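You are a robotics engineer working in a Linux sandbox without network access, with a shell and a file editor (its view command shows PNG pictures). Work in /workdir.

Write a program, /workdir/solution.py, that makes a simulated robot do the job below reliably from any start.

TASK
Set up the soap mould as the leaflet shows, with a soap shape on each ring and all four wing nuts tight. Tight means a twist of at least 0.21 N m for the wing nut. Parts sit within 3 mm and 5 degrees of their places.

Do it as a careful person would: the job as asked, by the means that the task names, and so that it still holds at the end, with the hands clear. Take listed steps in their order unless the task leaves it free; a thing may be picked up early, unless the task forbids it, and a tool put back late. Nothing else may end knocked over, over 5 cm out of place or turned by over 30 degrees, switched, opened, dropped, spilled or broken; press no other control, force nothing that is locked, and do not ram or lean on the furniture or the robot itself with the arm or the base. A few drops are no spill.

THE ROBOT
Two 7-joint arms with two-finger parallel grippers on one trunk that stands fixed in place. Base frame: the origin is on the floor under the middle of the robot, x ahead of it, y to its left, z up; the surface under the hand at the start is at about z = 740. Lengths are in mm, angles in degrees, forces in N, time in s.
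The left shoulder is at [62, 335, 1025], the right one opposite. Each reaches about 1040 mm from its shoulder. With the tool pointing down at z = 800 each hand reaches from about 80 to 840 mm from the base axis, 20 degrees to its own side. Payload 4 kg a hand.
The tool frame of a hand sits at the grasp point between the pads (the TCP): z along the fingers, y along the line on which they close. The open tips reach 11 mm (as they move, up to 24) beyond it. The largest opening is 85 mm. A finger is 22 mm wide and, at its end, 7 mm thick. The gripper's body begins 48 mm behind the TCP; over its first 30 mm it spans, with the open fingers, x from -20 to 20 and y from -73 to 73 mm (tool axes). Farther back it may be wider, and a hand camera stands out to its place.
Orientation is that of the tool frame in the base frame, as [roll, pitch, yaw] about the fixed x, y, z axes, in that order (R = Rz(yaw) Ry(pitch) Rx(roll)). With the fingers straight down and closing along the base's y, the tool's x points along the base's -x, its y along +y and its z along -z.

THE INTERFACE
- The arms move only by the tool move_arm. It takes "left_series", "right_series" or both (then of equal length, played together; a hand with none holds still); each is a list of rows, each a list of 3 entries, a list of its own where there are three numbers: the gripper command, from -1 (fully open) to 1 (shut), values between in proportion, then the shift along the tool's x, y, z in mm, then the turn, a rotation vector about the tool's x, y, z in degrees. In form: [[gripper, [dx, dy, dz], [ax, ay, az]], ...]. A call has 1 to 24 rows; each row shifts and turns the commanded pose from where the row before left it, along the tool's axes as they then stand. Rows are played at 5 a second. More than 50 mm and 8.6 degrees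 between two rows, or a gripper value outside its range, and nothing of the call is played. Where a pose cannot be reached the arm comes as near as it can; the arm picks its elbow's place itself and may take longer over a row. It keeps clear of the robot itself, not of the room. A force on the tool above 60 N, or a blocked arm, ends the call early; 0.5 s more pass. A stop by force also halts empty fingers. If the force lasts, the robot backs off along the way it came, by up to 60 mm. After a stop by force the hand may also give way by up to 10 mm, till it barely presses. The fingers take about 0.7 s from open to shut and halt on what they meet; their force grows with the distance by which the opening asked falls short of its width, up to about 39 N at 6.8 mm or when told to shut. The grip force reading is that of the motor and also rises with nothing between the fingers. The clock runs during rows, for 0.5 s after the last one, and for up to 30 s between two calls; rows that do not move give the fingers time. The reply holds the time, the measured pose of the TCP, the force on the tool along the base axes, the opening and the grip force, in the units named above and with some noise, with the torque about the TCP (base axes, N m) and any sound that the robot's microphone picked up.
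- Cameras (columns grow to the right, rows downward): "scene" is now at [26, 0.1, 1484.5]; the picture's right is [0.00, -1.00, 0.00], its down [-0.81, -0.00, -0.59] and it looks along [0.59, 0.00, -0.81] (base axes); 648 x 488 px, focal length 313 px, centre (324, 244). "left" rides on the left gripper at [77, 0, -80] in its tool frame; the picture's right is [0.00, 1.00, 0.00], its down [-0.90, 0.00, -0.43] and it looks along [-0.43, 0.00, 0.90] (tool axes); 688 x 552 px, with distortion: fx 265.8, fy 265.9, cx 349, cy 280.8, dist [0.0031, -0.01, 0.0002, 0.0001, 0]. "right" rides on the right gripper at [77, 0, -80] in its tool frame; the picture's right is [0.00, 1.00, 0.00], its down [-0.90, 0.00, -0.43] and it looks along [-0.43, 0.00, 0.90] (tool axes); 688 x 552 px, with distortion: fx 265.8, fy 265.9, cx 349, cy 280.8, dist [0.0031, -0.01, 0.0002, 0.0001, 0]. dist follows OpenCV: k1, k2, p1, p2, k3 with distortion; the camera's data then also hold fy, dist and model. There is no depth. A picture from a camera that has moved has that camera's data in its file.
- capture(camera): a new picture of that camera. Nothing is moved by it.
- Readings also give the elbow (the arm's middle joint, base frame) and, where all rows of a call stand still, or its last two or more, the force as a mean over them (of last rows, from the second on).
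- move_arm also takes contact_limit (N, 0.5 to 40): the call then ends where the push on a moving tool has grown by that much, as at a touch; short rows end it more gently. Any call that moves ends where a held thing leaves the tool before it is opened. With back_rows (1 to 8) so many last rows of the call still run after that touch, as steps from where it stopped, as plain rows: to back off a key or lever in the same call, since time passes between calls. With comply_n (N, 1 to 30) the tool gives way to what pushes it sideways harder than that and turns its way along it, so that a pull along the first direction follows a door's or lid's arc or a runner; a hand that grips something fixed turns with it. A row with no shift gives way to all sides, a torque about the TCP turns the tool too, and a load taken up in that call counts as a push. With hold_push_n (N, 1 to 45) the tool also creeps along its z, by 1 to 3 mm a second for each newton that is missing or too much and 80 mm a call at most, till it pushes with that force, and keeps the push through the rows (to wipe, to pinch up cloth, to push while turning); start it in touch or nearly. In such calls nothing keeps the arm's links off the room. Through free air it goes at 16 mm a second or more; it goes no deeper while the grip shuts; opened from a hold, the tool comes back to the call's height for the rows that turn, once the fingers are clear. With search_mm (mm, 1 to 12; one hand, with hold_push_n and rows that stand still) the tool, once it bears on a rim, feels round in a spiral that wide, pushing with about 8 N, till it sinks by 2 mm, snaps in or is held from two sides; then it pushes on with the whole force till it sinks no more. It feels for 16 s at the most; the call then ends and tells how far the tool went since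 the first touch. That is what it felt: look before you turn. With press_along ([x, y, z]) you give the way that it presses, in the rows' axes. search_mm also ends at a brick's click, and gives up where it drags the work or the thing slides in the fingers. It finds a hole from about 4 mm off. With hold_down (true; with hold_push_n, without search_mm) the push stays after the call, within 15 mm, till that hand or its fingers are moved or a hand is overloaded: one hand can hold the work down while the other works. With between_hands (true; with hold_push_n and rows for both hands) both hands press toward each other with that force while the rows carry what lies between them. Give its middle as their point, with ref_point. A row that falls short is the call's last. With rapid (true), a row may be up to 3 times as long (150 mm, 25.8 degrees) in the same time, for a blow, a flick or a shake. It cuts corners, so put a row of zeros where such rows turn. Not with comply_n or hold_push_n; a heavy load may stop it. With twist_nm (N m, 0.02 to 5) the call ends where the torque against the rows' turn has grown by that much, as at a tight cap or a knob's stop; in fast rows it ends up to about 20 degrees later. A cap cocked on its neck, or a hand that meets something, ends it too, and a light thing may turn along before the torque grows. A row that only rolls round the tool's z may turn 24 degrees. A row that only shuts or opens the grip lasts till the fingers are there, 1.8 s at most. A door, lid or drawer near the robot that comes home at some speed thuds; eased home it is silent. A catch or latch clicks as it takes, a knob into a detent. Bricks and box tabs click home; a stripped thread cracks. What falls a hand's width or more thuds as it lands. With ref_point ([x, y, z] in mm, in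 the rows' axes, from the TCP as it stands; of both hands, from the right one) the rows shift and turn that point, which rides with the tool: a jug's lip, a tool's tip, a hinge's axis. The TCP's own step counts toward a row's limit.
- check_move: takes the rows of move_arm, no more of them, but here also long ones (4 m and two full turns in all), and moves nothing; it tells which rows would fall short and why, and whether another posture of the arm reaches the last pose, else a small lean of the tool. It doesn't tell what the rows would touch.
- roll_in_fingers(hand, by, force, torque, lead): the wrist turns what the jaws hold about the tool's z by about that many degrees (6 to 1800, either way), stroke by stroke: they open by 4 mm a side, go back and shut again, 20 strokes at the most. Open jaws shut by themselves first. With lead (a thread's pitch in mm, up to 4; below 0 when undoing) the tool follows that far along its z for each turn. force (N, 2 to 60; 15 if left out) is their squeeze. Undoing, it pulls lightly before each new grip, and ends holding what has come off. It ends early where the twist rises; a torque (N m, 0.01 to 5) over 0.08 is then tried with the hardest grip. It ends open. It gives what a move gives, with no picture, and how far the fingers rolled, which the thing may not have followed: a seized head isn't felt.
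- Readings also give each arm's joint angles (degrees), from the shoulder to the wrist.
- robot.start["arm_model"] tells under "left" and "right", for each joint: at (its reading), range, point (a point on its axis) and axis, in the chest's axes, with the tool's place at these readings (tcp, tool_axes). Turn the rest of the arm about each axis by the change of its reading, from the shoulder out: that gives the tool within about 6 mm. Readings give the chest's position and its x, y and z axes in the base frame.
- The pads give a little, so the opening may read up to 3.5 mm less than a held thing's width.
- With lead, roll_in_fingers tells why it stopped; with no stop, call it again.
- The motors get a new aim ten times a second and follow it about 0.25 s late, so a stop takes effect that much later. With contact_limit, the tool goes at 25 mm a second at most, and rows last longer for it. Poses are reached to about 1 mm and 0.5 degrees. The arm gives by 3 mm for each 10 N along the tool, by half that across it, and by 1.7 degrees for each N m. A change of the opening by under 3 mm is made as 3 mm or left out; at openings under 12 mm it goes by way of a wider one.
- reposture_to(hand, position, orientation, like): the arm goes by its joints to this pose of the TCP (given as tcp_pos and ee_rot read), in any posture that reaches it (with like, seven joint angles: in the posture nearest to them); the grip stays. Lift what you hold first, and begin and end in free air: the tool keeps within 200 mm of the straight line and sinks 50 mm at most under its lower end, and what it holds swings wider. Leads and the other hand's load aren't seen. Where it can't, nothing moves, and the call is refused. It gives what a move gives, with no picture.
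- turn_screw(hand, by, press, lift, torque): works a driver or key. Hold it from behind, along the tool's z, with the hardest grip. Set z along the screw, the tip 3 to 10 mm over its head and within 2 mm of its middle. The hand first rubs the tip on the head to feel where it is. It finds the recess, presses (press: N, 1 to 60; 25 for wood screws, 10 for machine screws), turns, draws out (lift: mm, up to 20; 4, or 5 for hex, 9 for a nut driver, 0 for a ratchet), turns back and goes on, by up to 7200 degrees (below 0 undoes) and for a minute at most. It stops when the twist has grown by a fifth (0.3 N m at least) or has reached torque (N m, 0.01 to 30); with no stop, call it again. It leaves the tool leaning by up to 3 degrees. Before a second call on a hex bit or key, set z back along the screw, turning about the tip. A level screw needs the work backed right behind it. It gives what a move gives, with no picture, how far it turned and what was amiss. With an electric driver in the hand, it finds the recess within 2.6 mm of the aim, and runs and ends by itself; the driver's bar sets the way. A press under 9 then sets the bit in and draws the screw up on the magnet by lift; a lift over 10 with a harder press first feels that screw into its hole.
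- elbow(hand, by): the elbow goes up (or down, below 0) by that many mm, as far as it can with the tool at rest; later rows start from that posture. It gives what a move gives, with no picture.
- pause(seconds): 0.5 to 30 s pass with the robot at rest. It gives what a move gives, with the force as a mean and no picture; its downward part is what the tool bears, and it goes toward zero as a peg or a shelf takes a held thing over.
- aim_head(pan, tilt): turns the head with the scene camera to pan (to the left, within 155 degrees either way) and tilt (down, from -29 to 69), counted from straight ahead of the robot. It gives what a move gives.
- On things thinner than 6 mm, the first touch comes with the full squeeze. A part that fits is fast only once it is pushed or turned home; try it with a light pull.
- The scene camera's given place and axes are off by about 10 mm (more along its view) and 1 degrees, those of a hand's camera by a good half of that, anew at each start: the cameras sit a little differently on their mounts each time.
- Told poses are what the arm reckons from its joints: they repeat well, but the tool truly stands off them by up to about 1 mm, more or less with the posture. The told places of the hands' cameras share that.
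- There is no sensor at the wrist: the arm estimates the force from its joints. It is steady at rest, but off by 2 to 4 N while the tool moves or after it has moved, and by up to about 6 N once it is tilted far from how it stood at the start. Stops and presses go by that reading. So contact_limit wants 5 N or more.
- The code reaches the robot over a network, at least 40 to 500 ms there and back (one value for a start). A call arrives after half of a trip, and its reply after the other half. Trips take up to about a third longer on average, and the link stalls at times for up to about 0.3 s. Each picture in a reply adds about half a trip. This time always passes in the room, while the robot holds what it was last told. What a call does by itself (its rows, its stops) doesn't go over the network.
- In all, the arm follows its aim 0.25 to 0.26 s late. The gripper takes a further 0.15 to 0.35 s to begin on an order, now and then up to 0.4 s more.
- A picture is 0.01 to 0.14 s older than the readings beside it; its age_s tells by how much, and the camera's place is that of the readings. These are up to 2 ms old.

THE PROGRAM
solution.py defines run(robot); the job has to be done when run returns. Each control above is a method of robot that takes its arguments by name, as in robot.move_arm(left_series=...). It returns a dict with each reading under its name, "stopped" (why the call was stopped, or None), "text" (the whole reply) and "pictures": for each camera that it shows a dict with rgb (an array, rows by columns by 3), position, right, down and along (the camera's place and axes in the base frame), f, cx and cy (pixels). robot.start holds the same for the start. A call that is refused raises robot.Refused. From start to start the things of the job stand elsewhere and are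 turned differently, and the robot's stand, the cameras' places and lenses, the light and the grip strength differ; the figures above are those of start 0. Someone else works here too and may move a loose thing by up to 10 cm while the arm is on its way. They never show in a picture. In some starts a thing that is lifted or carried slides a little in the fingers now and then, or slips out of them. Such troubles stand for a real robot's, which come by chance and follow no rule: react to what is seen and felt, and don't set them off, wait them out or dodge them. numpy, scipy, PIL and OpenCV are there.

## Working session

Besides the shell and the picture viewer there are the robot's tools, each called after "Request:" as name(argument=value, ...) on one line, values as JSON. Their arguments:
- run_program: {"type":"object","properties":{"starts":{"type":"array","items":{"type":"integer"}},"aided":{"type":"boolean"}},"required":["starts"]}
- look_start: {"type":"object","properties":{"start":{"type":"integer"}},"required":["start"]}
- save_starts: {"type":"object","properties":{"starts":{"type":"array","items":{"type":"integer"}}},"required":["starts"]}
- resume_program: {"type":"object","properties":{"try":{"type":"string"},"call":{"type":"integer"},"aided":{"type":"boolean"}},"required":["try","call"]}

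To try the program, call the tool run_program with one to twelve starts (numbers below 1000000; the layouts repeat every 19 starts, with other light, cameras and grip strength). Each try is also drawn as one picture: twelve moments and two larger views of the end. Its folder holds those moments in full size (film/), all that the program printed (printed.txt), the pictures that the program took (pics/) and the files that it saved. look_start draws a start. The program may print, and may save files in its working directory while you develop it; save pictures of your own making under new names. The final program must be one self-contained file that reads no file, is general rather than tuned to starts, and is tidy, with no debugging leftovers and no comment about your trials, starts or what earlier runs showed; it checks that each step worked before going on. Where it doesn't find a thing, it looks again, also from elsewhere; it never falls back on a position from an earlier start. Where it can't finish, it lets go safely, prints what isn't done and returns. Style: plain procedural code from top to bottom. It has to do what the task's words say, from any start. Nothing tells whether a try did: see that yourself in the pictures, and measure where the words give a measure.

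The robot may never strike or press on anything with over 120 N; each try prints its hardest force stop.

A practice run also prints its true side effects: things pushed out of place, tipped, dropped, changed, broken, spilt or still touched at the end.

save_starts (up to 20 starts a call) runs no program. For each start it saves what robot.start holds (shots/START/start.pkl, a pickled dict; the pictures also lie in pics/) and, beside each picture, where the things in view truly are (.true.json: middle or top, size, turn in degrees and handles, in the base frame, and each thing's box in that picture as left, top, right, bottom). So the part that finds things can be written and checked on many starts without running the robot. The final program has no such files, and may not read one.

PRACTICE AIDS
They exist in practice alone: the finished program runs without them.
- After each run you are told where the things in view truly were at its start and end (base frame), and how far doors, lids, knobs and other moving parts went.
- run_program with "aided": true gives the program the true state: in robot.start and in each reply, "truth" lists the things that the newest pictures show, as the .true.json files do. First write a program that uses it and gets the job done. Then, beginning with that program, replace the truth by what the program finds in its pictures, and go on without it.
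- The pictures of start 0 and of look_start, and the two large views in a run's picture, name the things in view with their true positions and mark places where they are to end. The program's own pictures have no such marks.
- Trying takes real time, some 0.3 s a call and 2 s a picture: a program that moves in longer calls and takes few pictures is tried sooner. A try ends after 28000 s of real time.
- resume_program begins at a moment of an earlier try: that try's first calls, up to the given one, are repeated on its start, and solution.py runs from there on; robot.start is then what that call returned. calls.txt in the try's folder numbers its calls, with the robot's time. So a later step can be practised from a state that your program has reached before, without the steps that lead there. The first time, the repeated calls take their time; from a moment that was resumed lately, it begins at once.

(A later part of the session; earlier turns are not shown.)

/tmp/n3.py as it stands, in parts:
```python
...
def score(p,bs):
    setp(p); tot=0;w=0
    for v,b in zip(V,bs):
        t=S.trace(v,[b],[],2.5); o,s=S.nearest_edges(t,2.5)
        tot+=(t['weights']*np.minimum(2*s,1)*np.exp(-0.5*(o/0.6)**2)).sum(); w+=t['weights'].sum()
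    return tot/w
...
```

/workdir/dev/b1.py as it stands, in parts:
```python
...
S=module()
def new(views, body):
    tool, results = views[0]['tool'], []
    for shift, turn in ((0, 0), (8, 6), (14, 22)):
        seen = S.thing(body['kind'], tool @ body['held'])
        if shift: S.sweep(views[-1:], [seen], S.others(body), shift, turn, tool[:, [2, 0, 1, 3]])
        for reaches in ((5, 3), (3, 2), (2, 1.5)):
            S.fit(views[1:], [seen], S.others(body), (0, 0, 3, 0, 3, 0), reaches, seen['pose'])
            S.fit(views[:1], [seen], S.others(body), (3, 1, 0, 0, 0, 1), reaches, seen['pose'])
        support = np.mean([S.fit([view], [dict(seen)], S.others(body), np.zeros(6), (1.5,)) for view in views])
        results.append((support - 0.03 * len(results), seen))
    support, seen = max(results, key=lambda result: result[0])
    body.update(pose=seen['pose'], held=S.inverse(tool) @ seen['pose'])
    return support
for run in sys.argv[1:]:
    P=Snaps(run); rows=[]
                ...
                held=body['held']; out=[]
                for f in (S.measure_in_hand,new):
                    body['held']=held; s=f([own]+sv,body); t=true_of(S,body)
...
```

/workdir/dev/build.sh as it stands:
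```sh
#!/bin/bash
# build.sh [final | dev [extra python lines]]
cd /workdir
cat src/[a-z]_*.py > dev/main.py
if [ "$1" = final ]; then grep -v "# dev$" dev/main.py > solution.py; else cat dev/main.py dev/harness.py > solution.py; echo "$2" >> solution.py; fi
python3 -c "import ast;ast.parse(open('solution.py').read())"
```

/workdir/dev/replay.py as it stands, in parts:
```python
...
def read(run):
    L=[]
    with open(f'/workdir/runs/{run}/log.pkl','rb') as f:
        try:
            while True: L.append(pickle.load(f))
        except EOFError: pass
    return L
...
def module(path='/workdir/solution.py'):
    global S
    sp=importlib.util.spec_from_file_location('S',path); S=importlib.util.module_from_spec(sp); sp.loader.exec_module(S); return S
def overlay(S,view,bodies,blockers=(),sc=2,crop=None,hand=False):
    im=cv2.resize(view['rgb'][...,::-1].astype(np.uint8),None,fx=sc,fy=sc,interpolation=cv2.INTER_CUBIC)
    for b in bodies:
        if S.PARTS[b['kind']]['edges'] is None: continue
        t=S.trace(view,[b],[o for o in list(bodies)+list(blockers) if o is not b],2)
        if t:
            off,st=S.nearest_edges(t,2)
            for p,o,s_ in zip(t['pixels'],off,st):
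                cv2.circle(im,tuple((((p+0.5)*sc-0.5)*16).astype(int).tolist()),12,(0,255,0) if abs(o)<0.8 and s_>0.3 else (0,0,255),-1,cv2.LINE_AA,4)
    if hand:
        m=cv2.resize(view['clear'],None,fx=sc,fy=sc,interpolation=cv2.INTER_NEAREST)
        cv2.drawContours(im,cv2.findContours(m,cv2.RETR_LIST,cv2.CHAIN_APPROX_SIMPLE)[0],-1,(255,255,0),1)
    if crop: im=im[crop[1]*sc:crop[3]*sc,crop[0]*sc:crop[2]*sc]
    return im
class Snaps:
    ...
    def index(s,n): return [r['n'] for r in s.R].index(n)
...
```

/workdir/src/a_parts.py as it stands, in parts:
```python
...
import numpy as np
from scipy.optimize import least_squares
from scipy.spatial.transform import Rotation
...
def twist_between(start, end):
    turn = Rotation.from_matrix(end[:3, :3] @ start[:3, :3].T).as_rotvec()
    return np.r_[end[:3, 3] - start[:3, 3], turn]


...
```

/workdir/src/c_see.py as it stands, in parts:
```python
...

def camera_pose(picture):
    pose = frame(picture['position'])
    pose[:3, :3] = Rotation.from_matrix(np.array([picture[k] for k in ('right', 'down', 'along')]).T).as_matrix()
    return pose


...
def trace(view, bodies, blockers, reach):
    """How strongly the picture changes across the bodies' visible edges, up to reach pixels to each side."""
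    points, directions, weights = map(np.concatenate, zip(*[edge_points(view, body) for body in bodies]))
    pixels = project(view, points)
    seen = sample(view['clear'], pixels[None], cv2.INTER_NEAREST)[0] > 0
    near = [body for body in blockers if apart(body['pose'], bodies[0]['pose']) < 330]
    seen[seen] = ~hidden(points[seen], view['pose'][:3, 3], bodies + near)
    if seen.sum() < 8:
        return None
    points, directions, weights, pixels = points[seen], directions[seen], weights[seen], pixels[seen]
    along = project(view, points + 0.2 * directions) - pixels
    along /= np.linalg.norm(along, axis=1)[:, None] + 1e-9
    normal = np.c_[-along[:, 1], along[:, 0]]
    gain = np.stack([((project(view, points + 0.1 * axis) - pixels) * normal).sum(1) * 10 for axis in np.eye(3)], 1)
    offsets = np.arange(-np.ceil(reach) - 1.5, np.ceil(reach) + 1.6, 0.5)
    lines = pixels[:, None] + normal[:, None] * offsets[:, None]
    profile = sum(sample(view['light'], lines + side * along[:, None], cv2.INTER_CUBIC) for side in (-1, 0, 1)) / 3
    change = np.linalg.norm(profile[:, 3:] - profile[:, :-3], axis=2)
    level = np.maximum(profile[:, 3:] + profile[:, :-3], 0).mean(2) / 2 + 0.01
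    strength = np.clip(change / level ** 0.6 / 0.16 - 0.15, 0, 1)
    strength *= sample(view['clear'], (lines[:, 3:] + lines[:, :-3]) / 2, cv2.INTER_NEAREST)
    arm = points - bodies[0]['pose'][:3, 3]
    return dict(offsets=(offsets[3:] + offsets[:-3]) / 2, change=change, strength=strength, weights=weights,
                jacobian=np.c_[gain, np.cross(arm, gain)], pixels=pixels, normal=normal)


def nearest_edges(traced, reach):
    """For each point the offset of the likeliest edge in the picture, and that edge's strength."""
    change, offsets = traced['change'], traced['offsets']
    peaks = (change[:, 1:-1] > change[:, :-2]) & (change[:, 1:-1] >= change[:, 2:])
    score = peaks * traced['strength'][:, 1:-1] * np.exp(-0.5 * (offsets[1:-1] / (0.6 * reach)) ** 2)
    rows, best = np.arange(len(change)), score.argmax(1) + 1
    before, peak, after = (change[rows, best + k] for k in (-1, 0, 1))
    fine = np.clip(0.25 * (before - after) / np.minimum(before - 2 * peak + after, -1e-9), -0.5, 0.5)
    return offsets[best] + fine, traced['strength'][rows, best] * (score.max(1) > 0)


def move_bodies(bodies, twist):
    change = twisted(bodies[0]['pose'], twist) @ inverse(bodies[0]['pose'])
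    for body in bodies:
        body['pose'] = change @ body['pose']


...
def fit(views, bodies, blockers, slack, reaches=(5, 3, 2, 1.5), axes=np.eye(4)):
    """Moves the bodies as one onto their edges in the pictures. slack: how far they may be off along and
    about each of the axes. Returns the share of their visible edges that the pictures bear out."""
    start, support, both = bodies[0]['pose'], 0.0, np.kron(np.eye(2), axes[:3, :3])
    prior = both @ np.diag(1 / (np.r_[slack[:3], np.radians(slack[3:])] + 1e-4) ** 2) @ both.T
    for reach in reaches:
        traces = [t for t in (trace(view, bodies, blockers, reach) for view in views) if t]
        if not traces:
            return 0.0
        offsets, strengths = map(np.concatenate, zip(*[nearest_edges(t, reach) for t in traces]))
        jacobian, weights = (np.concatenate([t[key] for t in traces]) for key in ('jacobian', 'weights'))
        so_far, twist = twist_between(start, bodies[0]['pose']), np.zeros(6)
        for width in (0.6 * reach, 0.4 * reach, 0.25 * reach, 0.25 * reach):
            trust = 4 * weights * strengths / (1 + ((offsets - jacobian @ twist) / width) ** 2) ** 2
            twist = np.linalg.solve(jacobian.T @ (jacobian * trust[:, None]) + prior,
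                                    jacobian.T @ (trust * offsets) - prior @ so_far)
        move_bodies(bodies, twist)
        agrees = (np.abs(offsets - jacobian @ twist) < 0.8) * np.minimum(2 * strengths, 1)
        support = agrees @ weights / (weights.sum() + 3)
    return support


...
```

```bash
cd /workdir; cp solution.py /tmp/old.py; python3 - <<'E'
def sub(f,a,b,n=1):
    s=open(f).read(); assert s.count(a)>=1,(f,a); assert n==0 or s.count(a)==n,(f,a,s.count(a)); open(f,'w').write(s.replace(a,b))
C='src/c_see.py'
sub(C,"""    change = np.linalg.norm(profile[:, 3:] - profile[:, :-3], axis=2)
""","""    rise = profile[:, 3:] - profile[:, :-3]
    change = np.linalg.norm(rise, axis=2)
""")
sub(C,"jacobian=np.c_[gain, np.cross(arm, gain)], pixels=pixels, normal=normal)","jacobian=np.c_[gain, np.cross(arm, gain)], sense=np.sign(rise.sum(2)), pixels=pixels)")
sub(C,'''offset of the likeliest edge in the picture, and that edge's strength."""''','''offset of the likeliest edge in the picture, its strength and its brighter side."""''')
sub(C,"(score.max(1) > 0)\n","(score.max(1) > 0), traced['sense'][rows, best]\n")
sub(C,"""        offsets, strengths = map(np.concatenate, zip(*[nearest_edges(t, reach) for t in traces]))
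        jacobian, weights = (np.concatenate([t[key] for t in traces]) for key in ('jacobian', 'weights'))
        so_far, twist = twist_between(start, bodies[0]['pose']), np.zeros(6)
""","""        offsets, strengths, senses = zip(*[nearest_edges(t, reach) for t in traces])
        offsets, strengths = np.concatenate(offsets), np.concatenate(strengths)
        jacobian, weights = (np.concatenate([t[key] for t in traces]) for key in ('jacobian', 'weights'))
        # Bright areas spread by a part of a pixel; how far is one more unknown for each picture.
        jacobian = np.c_[jacobian, block_diag(*senses).T]
        prior = block_diag(stiffness, np.eye(len(traces)) / SPREAD ** 2)
        so_far = np.r_[twist_between(start, bodies[0]['pose']), np.zeros(len(traces))]
        twist = 0 * so_far
""")
sub(C,"    prior = both @ np.diag","    stiffness = both @ np.diag")
sub(C,"        move_bodies(bodies, twist)\n        agrees","        move_bodies(bodies, twist[:6])\n        agrees")
sub(C,"def camera_pose","SPREAD = 0.2\n\n\ndef camera_pose")
sub('src/a_parts.py',"from scipy.optimize","from scipy.linalg import block_diag\nfrom scipy.optimize")
sub('dev/replay.py',"off,st=S.nearest_edges(t,2)","off,st=S.nearest_edges(t,2)[:2]")
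s=open('dev/b1.py').read()
a=s.index('def new(');b=s.index('for run in')
s=s[:a]+"O=module('/tmp/old.py'); S=module(); O.arms=S.arms; O.things=S.things\nnew=S.measure_in_hand\n"+s[b:].replace("(S.measure_in_hand,new)","(O.measure_in_hand,new)")
s+="""    for k,n,o in rows:
        if np.abs(o[1,1:4]).max()>2.5 or abs(o[1,4])>4: print('   ',k,n,o.round(1).tolist())
"""
open('dev/b1.py','w').write(s)
E
dev/build.sh dev "VERBOSE=True";export OMP_NUM_THREADS=1 OPENBLAS_NUM_THREADS=1; (python3 dev/b1.py 024_start{5,1,14} > /tmp/a.txt 2>&1 &  python3 dev/b1.py 024_start{0,18,10} > /tmp/b.txt 2>&1; wait); cat /tmp/a.txt /tmp/b.txt | sed 's/024_start//; s/old.*|  *new/new/'
```

```text
5 long wall 6 new sup 0.84 mean [-0.2 -0.2 -0.1  0.4] max [0.8 0.6 0.7 1.2] |
5 end wall  22 new sup 0.64 mean [0.2 0.4 1.1 0.6] max [8.7 1.  2.  6.6] |
5 long divi 3 new sup 0.75 mean [ 0.6 -0.4  0.9  0.6] max [0.8 0.5 1.  1.4] |
5 cross div 24 new sup 0.65 mean [ 2.  -0.2  2.  -0. ] max [3.7 0.8 3.2 7. ] |
    end wall 166 [[0.8, 0.6, -0.0, 1.9, -5.9], [0.8, 0.5, -0.1, 1.0, -4.8]]
    end wall 230 [[0.7, -0.1, 0.8, 1.8, 5.2], [0.7, -0.1, 0.8, 1.7, 5.3]]
    end wall 253 [[0.7, 1.1, 0.2, 1.3, 6.0], [0.7, 8.7, 0.2, 1.2, 6.6]]
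    end wall 298 [[0.6, 0.5, 0.4, 2.2, -1.2], [0.7, 0.1, 0.5, 0.5, -4.6]]
    end wall 316 [[0.7, -0.2, 0.6, 1.7, 4.9], [0.7, -3.4, 0.7, 1.7, 6.4]]
    cross divider 433 [[0.7, 2.2, -0.1, 3.3, -1.0], [0.7, 2.2, -0.2, 3.2, -0.9]]
    cross divider 438 [[0.7, 2.8, -0.4, 3.4, -7.9], [0.7, 2.3, -0.3, 3.1, -7.0]]
    cross divider 454 [[0.7, 1.9, -0.1, 1.9, 3.8], [0.7, 2.1, -0.2, 2.0, 4.4]]
    cross divider 459 [[0.7, 2.5, -0.7, 1.8, -4.1], [0.7, 2.3, -0.7, 1.6, -4.6]]
    cross divider 470 [[0.8, 3.0, -0.1, 3.6, 5.6], [0.8, 3.7, -0.2, 1.9, 2.0]]
    cross divider 480 [[0.7, 2.9, -0.7, 2.5, -5.4], [0.7, 2.5, -0.7, 2.0, -6.4]]
    cross divider 548 [[0.7, 2.5, -0.1, 2.7, -5.2], [0.7, 2.3, -0.1, 2.5, -5.6]]
    cross divider 564 [[0.8, 1.5, -0.1, 1.4, 4.5], [0.8, 1.7, -0.1, 1.5, 4.9]]
    cross divider 569 [[0.7, 2.8, -0.6, 1.6, -6.3], [0.7, 2.5, -0.6, 1.5, -6.9]]
    cross divider 584 [[0.8, 4.4, -0.2, 3.0, 5.8], [0.8, 3.2, -0.3, 1.8, 3.2]]
    cross divider 589 [[0.8, 2.0, -0.4, 1.3, 3.7], [0.8, 2.5, -0.4, 1.6, 4.6]]
    cross divider 594 [[0.8, 3.0, -0.1, 2.3, -6.7], [0.8, 3.0, -0.2, 2.2, -6.4]]
    cross divider 646 [[0.7, 1.0, -0.2, 1.7, 5.8], [0.7, 0.5, 0.0, 1.5, 4.5]]
    cross divider 651 [[0.7, 1.9, -0.7, 2.1, -5.1], [0.7, 1.8, -0.7, 2.1, -5.3]]
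    cross divider 669 [[0.7, 0.3, 0.2, 0.5, 0.3], [0.7, 1.9, -0.4, 1.2, 5.4]]
    cross divider 674 [[0.7, 1.3, 0.2, 1.3, 6.3], [0.7, 1.4, 0.4, 1.7, 6.1]]
    cross divider 679 [[0.7, 2.2, 0.2, 3.1, -5.2], [0.7, 1.6, 0.2, 2.3, -6.5]]
    cross divider 689 [[0.8, 2.8, -0.3, 3.6, 6.0], [0.9, 1.6, -0.4, 2.7, 3.4]]
    cross divider 694 [[0.7, 1.9, 0.0, 1.3, 3.9], [0.7, 2.7, -0.0, 2.0, 5.6]]
    cross divider 699 [[0.7, 2.4, -0.2, 2.9, -6.7], [0.7, 2.4, -0.3, 2.8, -6.7]]
1 long wall 6 new sup 0.77 mean [-0.1  0.3 -0.   0.7] max [0.4 0.8 0.3 1.6] |
1 end wall  6 new sup 0.80 mean [-0.2  0.1 -0.5  0.5] max [0.7 0.4 0.9 1.7] |
1 long divi 3 new sup 0.67 mean [ 0.6 -0.2  0.4 -0.2] max [1.2 0.3 1.2 1.9] |
1 cross div 6 new sup 0.73 mean [-0.5 -0.2 -0.2  0.3] max [1.1 0.5 0.6 1.8] |
14 long wall 5 new sup 0.78 mean [ 0.  -0.2  0.  -0.4] max [0.3 0.6 0.7 1.3] |
14 end wall  3 new sup 0.79 mean [-1.3 -0.2 -0.3  0.4] max [1.5 0.6 0.4 1.2] |
0 long wall 6 new sup 0.79 mean [-0.2 -0.   0.6 -0.2] max [0.7 0.4 1.5 1.8] |
0 end wall  6 new sup 0.80 mean [-0.8 -0.1 -0.3 -0.1] max [1.3 0.6 0.7 1.1] |
0 long divi 7 new sup 0.59 mean [-0.2 -0.  -0.6 -4.7] max [ 2.8  0.5  4.1 28.3] |
0 cross div 6 new sup 0.73 mean [0.3 0.3 0.1 0.2] max [0.8 0.7 0.6 0.7] |
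0 clamp bar 6 new sup 0.84 mean [-0.2 -0.2 -0.3  0.4] max [0.8 0.6 1.1 1.4] |
    long divider 225 [[0.6, 3.0, 0.1, 3.5, -3.4], [0.6, 2.8, 0.2, 2.7, -3.0]]
    long divider 239 [[0.6, 1.2, -0.5, -4.0, -29.3], [0.6, 0.6, -0.5, -4.1, -28.3]]
    long divider 244 [[0.6, -1.5, -0.1, -1.5, -5.5], [0.7, -1.4, -0.0, -1.5, -8.4]]
    long divider 262 [[0.5, -0.4, 0.4, -0.5, -1.7], [0.6, -2.0, 0.5, -1.7, 5.8]]
18 long wall 6 new sup 0.81 mean [0.4 0.1 0.4 0.8] max [1.4 0.8 1.3 2.6] |
18 end wall  6 new sup 0.79 mean [-0.2  0.  -0.1  0.2] max [0.5 1.  0.8 1.9] |
18 long divi 3 new sup 0.58 mean [-5.5  0.   1.5  1.6] max [18.9  0.4  2.2  4.9] |
18 cross div 7 new sup 0.71 mean [ 0.2 -0.7  0.4  0.7] max [1.  1.  1.3 2.1] |
18 clamp bar 6 new sup 0.80 mean [ 0.3 -0.2 -0.3 -0.4] max [1.4 0.7 1.5 2.7] |
    long divider 245 [[0.6, -0.3, -0.0, 0.7, -0.7], [0.6, -18.9, 0.0, 0.6, -0.4]]
    long divider 259 [[0.6, 0.7, -0.1, 0.8, 0.5], [0.6, 2.2, -0.3, 2.2, 4.9]]
10 long wall 6 new sup 0.84 mean [-0.1  0.1  0.2 -0. ] max [0.7 1.2 0.7 0.4] |
10 end wall  6 new sup 0.81 mean [-0.6  0.  -0.3 -0. ] max [1.1 0.6 0.8 0.9] |
10 long divi 3 new sup 0.73 mean [-1.  -0.3  0.1  0.7] max [1.1 0.7 0.4 3.1] |
10 cross div 6 new sup 0.79 mean [-0.4 -0.6  0.2  0.1] max [0.5 1.4 1.  1.3] |
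10 clamp bar 6 new sup 0.84 mean [ 0.2 -0.2  0.2  0.1] max [0.7 0.7 0.8 0.7] |
```

```bash
cd /workdir; ls; wc -l src/*.py; cat src/a_parts.py src/b_arms.py
```

```text
dev
pics
runs
shots
solution.py
src
start0
  263 src/a_parts.py
  240 src/b_arms.py
  329 src/c_see.py
  223 src/d_survey.py
  101 src/e_grip.py
  266 src/f_handle.py
  100 src/g_nuts.py
   72 src/z_run.py
 1594 total
"""Sets up the soap mould as its leaflet shows.

The hand cameras are calibrated on the mould base. Each part is then found by its
colour and outline, measured by fitting its edges, gripped, measured again in the
hand, lined up over its place and felt home. Lengths are in mm, angles in degrees.
"""
from itertools import compress, product

import cv2
import numpy as np
from scipy.linalg import block_diag
from scipy.optimize import least_squares
from scipy.spatial.transform import Rotation

TABLE = 740.0       # height of the table top
FLOOR = 18.0        # heights from here on are over the underside of the mould base
LINER = 18.3
RIM = 58.0
CLAMP_TOP = 70.0
THREAD = 76.0       # how far down a nut slides on its stud before the thread takes it
STUD_TOP = 83.0
RACK = 8.0          # how far the rack holds its parts over the table
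STUDS = [(x, y) for x in (-112, 112) for y in (-90, 90)]
RINGS = np.array([(x, y) for x in (-62, 0, 62) for y in (-41, 41)])
HANDS = ('left', 'right')
SIDE = {'left': 1, 'right': -1}
OTHER = {'left': 'right', 'right': 'left'}

arms = {}           # what is known of each arm and its camera
things = []         # what is known of the things on the table
room = {}           # how near the wall on the right may be


class Trouble(Exception):
    """A step did not work."""


# ---------------------------------------------------------------- poses

def frame(position=(0, 0, 0), yaw=0.0, pitch=0.0):
    pose = np.eye(4)
    pose[:3, :3] = Rotation.from_euler('yz', [pitch, yaw], degrees=True).as_matrix()
    pose[:3, 3] = position
    return pose


def tool_frame(position, azimuth, lean=0.0):
    """Fingers down with the camera on the side of azimuth; a lean turns its view away from them."""
    return frame(position, azimuth, -lean) @ np.diag([1.0, -1, -1, 1])


def apply(pose, points):
    return np.asarray(points, float) @ pose[:3, :3].T + pose[:3, 3]


def inverse(pose):
    return np.linalg.inv(pose)


def shifted(pose, shift):
    return frame(shift) @ pose


def raised(pose, height):
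    return shifted(pose, (0, 0, height))


def twisted(pose, twist):
    """The pose after a shift and a turn (radians) about its own origin, both in base axes."""
    result = shifted(pose, twist[:3])
    result[:3, :3] = Rotation.from_rotvec(twist[3:]).as_matrix() @ pose[:3, :3]
    return result


def twist_between(start, end):
    turn = Rotation.from_matrix(end[:3, :3] @ start[:3, :3].T).as_rotvec()
    return np.r_[end[:3, 3] - start[:3, 3], turn]


def yaw_of(pose):
    return np.degrees(np.arctan2(pose[1, 0], pose[0, 0]))


def wrap(angle, period=360.0):
    return (angle + period / 2) % period - period / 2


def distance(a, b, lever):
    """How far two poses differ, a turn counting by its effect at this lever."""
    return np.linalg.norm(twist_between(a, b) * np.repeat((1, lever), 3))


def apart(a, b):
    return np.linalg.norm(a[:2, 3] - b[:2, 3])


# ---------------------------------------------------------------- the parts
# A part's frame has its origin under its middle, x along its length and z up.

def rectangle(x, y):
    return np.array([(-x, -y), (x, -y), (x, y), (-x, y)], float)


def arc(x, y, radius, start=0, end=360, count=20):
    angles = np.radians(np.linspace(start, end, count, endpoint=end - start < 360))
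    return np.c_[x + radius * np.cos(angles), y + radius * np.sin(angles)]


def turned_copies(points, count):
    spatial = np.c_[points, np.zeros(len(points))]
    return np.vstack([apply(frame(yaw=360 * k / count), spatial)[:, :2] for k in range(count)])


def loop(outline, z, weight=1.0):
    """Edges round an outline, as rows of start, end and weight."""
    points = np.c_[outline, np.full(len(outline), z)]
    return np.c_[points, np.roll(points, -1, 0), np.full(len(points), weight)]


def prism(outline, low, high, low_weight=0.3):
    count = len(outline)
    uprights = np.c_[outline, np.full(count, low), outline, np.full(count, high), np.full(count, 0.6)]
    return np.vstack([loop(outline, high), loop(outline, low, low_weight), uprights])


def plate(profile, half_thickness):
    """Edges of an upright plate with this side view."""
    edges = prism(np.array(profile, float), -half_thickness, half_thickness)[:, [0, 2, 1, 3, 5, 4, 6]]
    edges[:, 6] = np.where(np.maximum(edges[:, 2], edges[:, 5]) > 0, 1.0, 0.3)
    return edges


def part(top, height, colour, period, edges, solids, posts=(), bulk=None):
    """top: outline seen from above; period: the turn after which it looks the same; solids: boxes
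    that hide what lies behind them; posts: upright cylinders; bulk: boxes to keep the hand out of."""
    bulk = bulk or [(*top.min(0), 0, *top.max(0), height)]
    bulk += [(x - radius, y - radius, 0, x + radius, y + radius, high + 2) for x, y, radius, _, high in posts]
    return dict(top=top, height=height, colour=colour, period=period, edges=edges,
                solids=np.array(solids, float), posts=posts, bulk=np.array(bulk, float))


def wall(half_length, half_width, grooves, holes):
    outline = [(-half_length, -half_width), (half_length, -half_width), (half_length, half_width)]
    solids, last = [(-half_length, -half_width, 0, half_length, half_width - 5, 40)], half_length
    for middle, half in grooves:
        outline += [(middle + half, half_width), (middle + half, half_width - 5),
                    (middle - half, half_width - 5), (middle - half, half_width)]
        solids.append((middle + half, 0, 0, last, half_width, 40))
        last = middle - half
    outline.append((-half_length, half_width))
    solids.append((-half_length, 0, 0, last, half_width, 40))
    edges = np.vstack([prism(np.array(outline, float), 0, 40)] + [loop(arc(x, 0, 3.5), 40) for x in holes])
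    return part(rectangle(half_length, half_width), 40, 'pine', 360, edges, solids)


def divider(colour, stretches):
    """stretches: from where to where the plate has which lower and upper edge."""
    profile = [(x, low) for *ends, low, _ in stretches for x in ends]
    profile += [(x, high) for *ends, _, high in stretches for x in ends][::-1]
    profile = [point for point, before in zip(profile, [None] + profile) if point != before]
    solids = [(start, -1.8, low, end, 1.8, high) for start, end, low, high in stretches]
    return part(rectangle(stretches[-1][1], 2), 40, colour, 180, plate(profile, 1.8), solids)


def soap(outline, colour, period):
    middles = (outline + np.roll(outline, -1, 0)) / 2
    core = [(min(x, 0), min(y, 0), 0, max(x, 0), max(y, 0), 24) for x, y in middles[::3] * 0.9]
    edges = np.vstack([loop(outline, 24), loop(outline, 0, 0.3)])
    return part(outline, 24, colour, period, edges, core + [(-6, -6, 0, 6, 6, 24)])


def wing_nut():
    wing = np.array([(7.3, 1.3), (16.4, 9.1), (16.4, 15.1), (14.3, 17.6), (9.8, 17.6), (5.3, 9)])
    wings = [np.delete(plate(wing * (side, 1), 1.6), [5, 11], 0) for side in (1, -1)]
    edges = np.vstack([loop(arc(0, 0, 7.5), 9), loop(arc(0, 0, 3.3), 9), loop(arc(0, 0, 7.5), 0, 0.4)] + wings)
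    solids = [(-x, -y, 0, x, y, 9) for x, y in arc(0, 0, 7.5, 15, 75, 5)]
    for inner, outer, low, high in ((7, 9.5, 4, 11), (8, 12, 5.5, 13.2), (10, 14, 7.6, 17.2), (14, 16.1, 9, 14)):
        solids += [(inner, -1.6, low, outer, 1.6, high), (-outer, -1.6, low, -inner, 1.6, high)]
    top = turned_copies(np.array([(16.3, 2), (6.5, 3), (3, 7.3), (-3, 7.3), (-6.5, 3), (-16.3, 2)]), 2)
    return part(top, 9, 'brass', 180, edges, solids, [(0, 0, 7.5, 1, 8)], [(-16.4, -2, 0, 16.4, 2, 17.6)])


def on_sheet(points):
    """Points of the leaning leaflet, given to the right of and up from the middle of its foot."""
    right, up = np.moveaxis(np.asarray(points, float), -1, 0)
    return np.stack([up * np.sin(np.radians(30)), -right, 4 + up * np.cos(np.radians(30))], -1)


SHEET = on_sheet(rectangle(210, 148.5) + (0, 148.5))
PARTS = {
    'base': part(rectangle(132, 106), FLOOR, 'busy', 180,
                 np.vstack([loop(rectangle(90, 79), LINER), loop(rectangle(131.4, 105.4), FLOOR - 0.5, 0.7)]),
                 [(-131, -105, 0, 131, 105, FLOOR - 1)], [(x, y, 3, FLOOR + 3, STUD_TOP - 2) for x, y in STUDS]),
    'leaflet': part(rectangle(40, 210) + (40, 0), 4, 'white', 360,
                    np.c_[SHEET, np.roll(SHEET, -1, 0), np.ones(4)],
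                    [(k * 15 + 15, -210, 0, 170, 210, k * 26 + 26) for k in range(10)],
                    bulk=[(k * 15 - 8, -218, 0, 180, 218, k * 26 + 30) for k in range(10)]),
    'rack': part(rectangle(70, 92), 15, None, 180, None, [(-66, -80, 0, 66, 80, 14)]),
    'long wall': wall(127, 10, [(97, 6.5), (31, 2.5), (-31, 2.5), (-97, 6.5)], (-112, 112)),
    'end wall': wall(84, 5.7, [(0, 2.5)], ()),
    'long divider': divider('blue', [(-95, -33.5, 0, 39.7), (-33.5, -28.5, 0, 19.5), (-28.5, 28.5, 0, 39.7),
                                     (28.5, 33.5, 0, 19.5), (33.5, 95, 0, 39.7)]),
    'cross divider': divider('white', [(-84, -2.5, 0, 39.7), (-2.5, 2.5, 20.5, 39.7), (2.5, 84, 0, 39.7)]),
    'clamp bar': part(rectangle(101, 16), 12, 'brown', 180,
                      np.vstack([prism(rectangle(100.9, 15.9), 0, 12), loop(arc(-90, 0, 3.75), 12),
                                 loop(arc(90, 0, 3.75), 12)]), [(-100.9, -15.9, 0, 100.9, 15.9, 12)]),
    'heart': soap(np.vstack([[(0, -15.5)], arc(8, 6.5, 9, -42, 150, 12), arc(-8, 6.5, 9, 30, 222, 12)]), 'red', 360),
    'star': soap(turned_copies(np.vstack([arc(0, 14.9, 2.1, 20, 160, 4), [(-5.5, 7.5)]]), 5), 'yellow', 72),
    'flower': soap(turned_copies(arc(0, 10.3, 6.2, 4, 176, 7)[:-1], 6), 'purple', 60),
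    'stud': part(arc(0, 0, 3), 13, None, 360, np.vstack([loop(arc(0, 0, 2.1), 13), loop(arc(0, 0, 3), 0, 0.3)]),
                 [(-x, -y, 0, x, y, 9.5) for x, y in arc(0, 0, 3, 20, 70, 3)], [(0, 0, 3, 0, 9.5)]),
    'wing nut': wing_nut(),
}
SOAPS = ('heart', 'star', 'flower')
RACKED = ('end wall', 'long divider', 'cross divider')


def is_small(kind):
    return np.abs(PARTS[kind]['top']).max() < 30


def finger_tip(opening):
    """How far the tips reach beyond the TCP."""
    return 24.3 - 57.15 * (1 - np.sqrt(1 - ((opening / 2 - 5) / 57.15) ** 2))


def hand_boxes(opening):
    """The gripper as boxes in the tool frame."""
    tip, inner = finger_tip(opening), opening / 2
    finger = [(-11, inner, tip - 38, 11, inner + 7.5, tip), (-8, inner, tip - 38, 8, inner + 14, tip - 15),
              (-18, inner / 2 + 10, -60, 18, inner + 22, tip - 40), (-12, inner, -75, 12, inner / 2 + 52, tip - 44)]
    mirrored = [(x0, -y1, z0, x1, -y0, z1) for x0, y0, z0, x1, y1, z1 in finger]
    return np.array(finger + mirrored + [(-24, -40, -75, 24, 40, -55)])


WRIST_BOXES = np.array([(45, -25, -115, 105, 25, -62), (-48, -48, -330, 48, 48, -75)])


def corners(box):
    return np.array([(box[i], box[j], box[k]) for i in (0, 3) for j in (1, 4) for k in (2, 5)], float)


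def thing(kind, pose, placed=False):
    return dict(kind=kind, pose=pose, placed=placed)


def all_of(*kinds):
    return [t for t in things if t['kind'] in kinds]


def loose(*kinds):
    return [t for t in all_of(*kinds) if not t['placed']]


def mould():
    """The base and all that is set on it."""
    return all_of('base') + [t for t in things if t['placed']]


def others(*left_out):
    return [t for t in things if not any(t is gone for gone in left_out)]


# ---------------------------------------------------------------- the arms

CARRY = TABLE + 150     # height of the TCP on its ways
ELBOW_ROOM = 85.0       # how far the elbow keeps from the wall
ELBOW_SHARE = {'left': -0.15, 'right': 0.0}     # how much of the hand's turn the elbow may take
REST = {'left': (330, 480, 1030), 'right': (330, -335, 1030)}
STILL = [0.0, 0.0, 0.0]
SHORT = 'unable to reach its goal'


def note(reply):
    for hand in HANDS:
        pose = frame(reply[hand + '_tcp_pos'])
        pose[:3, :3] = Rotation.from_euler('xyz', reply[hand + '_ee_rot'], degrees=True).as_matrix()
        arms[hand].update(tool=pose, joints=np.array(reply[hand + '_joint angles']),
                          width=reply[hand + '_grip_width'], twist=reply[hand + '_wrist_torque'][2])
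        arms[hand]['force'] = np.array(reply[hand + '_wrist_force'])  # dev
    return reply


def forward(hand, joints):
    """The tool's pose, and each joint's axis and a point on it."""
    model, pose, axes, points = arms[hand]['model'], arms[hand]['chest'], [], []
    given = np.array(model['axis']) / np.linalg.norm(model['axis'], axis=1)[:, None]
    turns = Rotation.from_rotvec(given * np.radians(joints - model['at'])[:, None]).as_matrix()
    for axis, point, turn in zip(given, np.array(model['point']), turns):
        axes.append(pose[:3, :3] @ axis)
        points.append(apply(pose, point))
        step = np.eye(4)
        step[:3, :3], step[:3, 3] = turn, point - turn @ point
        pose = pose @ step
    tool = np.eye(4)
    tool[:3, :3], tool[:3, 3] = np.array(model['tool_axes']).T, model['tcp']
    return pose @ tool, np.array(axes), np.array(points)


def elbow(hand, joints):
    return forward(hand, joints)[2][3]


def wrist(pose):
    return apply(pose, (0, 0, -310))


def bearing(hand, pose):
    """The direction from the shoulder to the wrist."""
    offset = wrist(pose) - arms[hand]['shoulder']
    return np.degrees(np.arctan2(offset[1], offset[0]))


def wrist_turn(hand, pose):
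    """How far the camera is turned from pointing away from the shoulder, in the last joint's sense."""
    return -SIDE[hand] * wrap(yaw_of(pose) - bearing(hand, pose))


def present_turn(hand):
    last = arms[hand]['joints'][6]
    return last + wrap(wrist_turn(hand, arms[hand]['tool']) - last)


def nudge(hand, joints, pose, free=1):
    """Joint angles nearer to this pose by the least motion of the free joints, and how far off the tool was."""
    tool, axes, points = forward(hand, joints)
    error = twist_between(tool, pose) * (1, 1, 1, 300, 300, 300)
    jacobian = np.vstack([np.cross(axes, tool[:3, 3] - points).T, 300 * axes.T]) * free
    step = np.linalg.solve(jacobian.T @ jacobian + 25 * np.eye(7), jacobian.T @ error)
    return joints + np.degrees(np.clip(step, -0.4, 0.4)), np.linalg.norm(error)


def posture(hand, pose):
    """Joint angles with the elbow up, and how near they come to a limit (below 0: out of reach)."""
    turn = wrist_turn(hand, pose)
    joints = np.array([-SIDE[hand] * bearing(hand, pose), 35, ELBOW_SHARE[hand] * turn, 85, 0, 60, turn])
    for _ in range(25):
        joints, error = nudge(hand, joints, pose, (1, 1, 0, 1, 1, 1, 1))
        if error < 0.5:
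            break
    limits = np.array(arms[hand]['model']['range'])
    return joints, np.minimum(joints - limits[:, 0], limits[:, 1] - joints).min() - error


def astray(hand, joints):
    """Whether the elbow has swung far from its top, or toward the wall."""
    shoulder, middle, end = forward(hand, joints)[2][[1, 3, 5]]
    aside = np.cross(end - shoulder, middle - shoulder)[2] / np.linalg.norm((end - shoulder)[:2])
    return abs(aside) > 130 or (aside < 0 and middle[1] < room['wall'] + ELBOW_ROOM)


def off_wall(tool):
    outline = np.vstack([corners(box) for box in np.vstack([hand_boxes(85), WRIST_BOXES])])
    return apply(tool, outline)[:, 1].min() - room['wall']


def grip_for(opening):
    return float(np.clip(1 - 2 * opening / 85, -1, 1))


def steps_to(start, end, turn=None, length=45.0, angle=8.0):
    """Poses on the straight way, turning about the vertical by turn if it is given."""
    turn = wrap(yaw_of(end) - yaw_of(start)) if turn is None else turn
    rest = Rotation.from_matrix((frame(yaw=turn) @ start)[:3, :3].T @ end[:3, :3]).as_rotvec()
    shift = end[:3, 3] - start[:3, 3]
    count = int(max(1, np.ceil(np.linalg.norm(shift) / length),
                    np.ceil((abs(turn) + np.degrees(np.linalg.norm(rest))) / angle)))
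    poses = []
    for share in np.arange(1, count + 1) / count:
        pose = frame(start[:3, 3] + share * shift, share * turn)
        pose[:3, :3] = pose[:3, :3] @ start[:3, :3] @ Rotation.from_rotvec(share * rest).as_matrix()
        poses.append(pose)
    return poses


def play(robot, hand, rows, **options):
    """Plays rows of shift and turn. Returns why the hand stopped short, or None."""
    for first in range(0, len(rows), 24):
        series = [[arms[hand]['grip'], *row] for row in rows[first:first + 24]]
        stopped = note(robot.move_arm(**{hand + '_series': series}, **options))['stopped']
        if stopped:
            return stopped


def follow(robot, hand, goals, **options):
    """Goes through these poses. Returns why the hand stopped short, or None."""
    goals = list(goals)
    while goals:
        rows, last = [], arms[hand]['tool']
        while goals and len(rows) < 24:
            for pose in steps_to(last, goals.pop(0), length=48, angle=8.4):
                step, last = inverse(last) @ pose, pose
                rows.append([step[:3, 3].tolist(), Rotation.from_matrix(step[:3, :3]).as_rotvec(degrees=True).tolist()])
        stopped = play(robot, hand, rows, **options)
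        if stopped or distance(arms[hand]['tool'], last, 150) > 10:
            return stopped or SHORT


def glide(robot, hand, poses):
    """Follows these poses, raising the elbow wherever it is about to swing out."""
    while True:
        joints, count = arms[hand]['joints'], 0
        for pose in poses:
            joints = nudge(hand, nudge(hand, joints, pose)[0], pose)[0]
            if count > 1 and astray(hand, joints):
                break
            count += 1
        stopped, poses = follow(robot, hand, poses[:count]), poses[count:]
        if stopped or not poses:
            return stopped
        note(robot.elbow(hand=hand, by=200))


def move(robot, hand, goal, length=45.0, **options):
    return follow(robot, hand, steps_to(arms[hand]['tool'], goal, length=length), **options)


def check(stopped):
    if stopped:
        raise Trouble('the hand was ' + stopped)


def set_grip(robot, hand, opening):
    arms[hand]['grip'] = grip_for(opening)
    play(robot, hand, [[STILL, STILL]])


def holding(hand):
    return arms[hand]['grip'] == 1 and arms[hand]['width'] > 2


def front_of_leaflet():
    return min([t['pose'][0, 3] - 90 for t in all_of('leaflet')], default=np.inf)


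def way_to(hand, goal):
    """Up, back from the leaflet, across with the wrist turning the way it can, forward and down."""
    start = arms[hand]['tool']
    turn = (bearing(hand, goal) - SIDE[hand] * wrist_turn(hand, goal)
            - bearing(hand, start) + SIDE[hand] * present_turn(hand))
    front = np.inf if apart(start, goal) < 60 and abs(turn) < 30 else front_of_leaflet()
    high = [raised(pose, max(0, CARRY - pose[2, 3])) for pose in (start, goal)]
    back = [shifted(pose, (min(0, front - pose[0, 3]), 0, 0)) for pose in high]
    across = steps_to(back[0], back[1], turn, length=40)
    shoulder = arms[hand]['shoulder'][:2]
    near = min([270] + [np.linalg.norm(wrist(pose)[:2] - shoulder) for pose in back])
    for pose in across:
        offset = wrist(pose)[:2] - shoulder
        pose[:2, 3] += offset * max(0, near / np.linalg.norm(offset) - 1)
        pose[1, 3] -= min(0, off_wall(pose))
    poses = []
    for leg in (steps_to(start, high[0]), steps_to(high[0], back[0]), across, steps_to(back[1], high[1]),
                steps_to(high[1], goal)):
        last = poses[-1] if poses else start
        if len(leg) > 1 or not np.allclose(leg[0], last, atol=1e-3):
            poses += ([last] if poses else []) + leg
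    return poses or [goal]


def straighten(robot, hand, pose):
    """Goes to this pose by the joints, in the planned posture."""
    angles = Rotation.from_matrix(pose[:3, :3]).as_euler('xyz', degrees=True)
    note(robot.reposture_to(hand=hand, position=pose[:3, 3].tolist(), orientation=angles.tolist(),
                            like=posture(hand, pose)[0].tolist()))


def aloft(hand, pose):
    """An easy pose high over the table, on the way to or from this one."""
    across = SIDE[hand] * np.clip(SIDE[hand] * pose[1, 3], 50, 330)
    return tool_frame((420, across, TABLE + 290), yaw_of(pose))


def travel(robot, hand, goal):
    """Goes to a pose through free air, with the other hand out of the way."""
    park(robot, OTHER[hand])
    arms[hand]['parked'] = False
    stopped = glide(robot, hand, way_to(hand, goal))
    if stopped == SHORT:
        print('      SHORT', hand, goal[:3, 3].round(), arms[hand]['tool'][:3, 3].round(), arms[hand]['joints'])  # dev
        glide(robot, hand, way_to(hand, aloft(hand, arms[hand]['tool'])))
        straighten(robot, hand, aloft(hand, goal))
        stopped = glide(robot, hand, way_to(hand, goal))
    check(stopped)


def rest_pose(hand):
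    return tool_frame(REST[hand], 90)


def park(robot, hand):
    if not arms[hand]['parked']:
        rest = rest_pose(hand)
        stopped = glide(robot, hand, way_to(hand, rest))
        if stopped or np.abs(arms[hand]['joints'] - posture(hand, rest)[0]).max() > 20:
            straighten(robot, hand, rest)
        arms[hand]['parked'] = True


def park_both(robot):
    for hand in HANDS:
        park(robot, hand)
```

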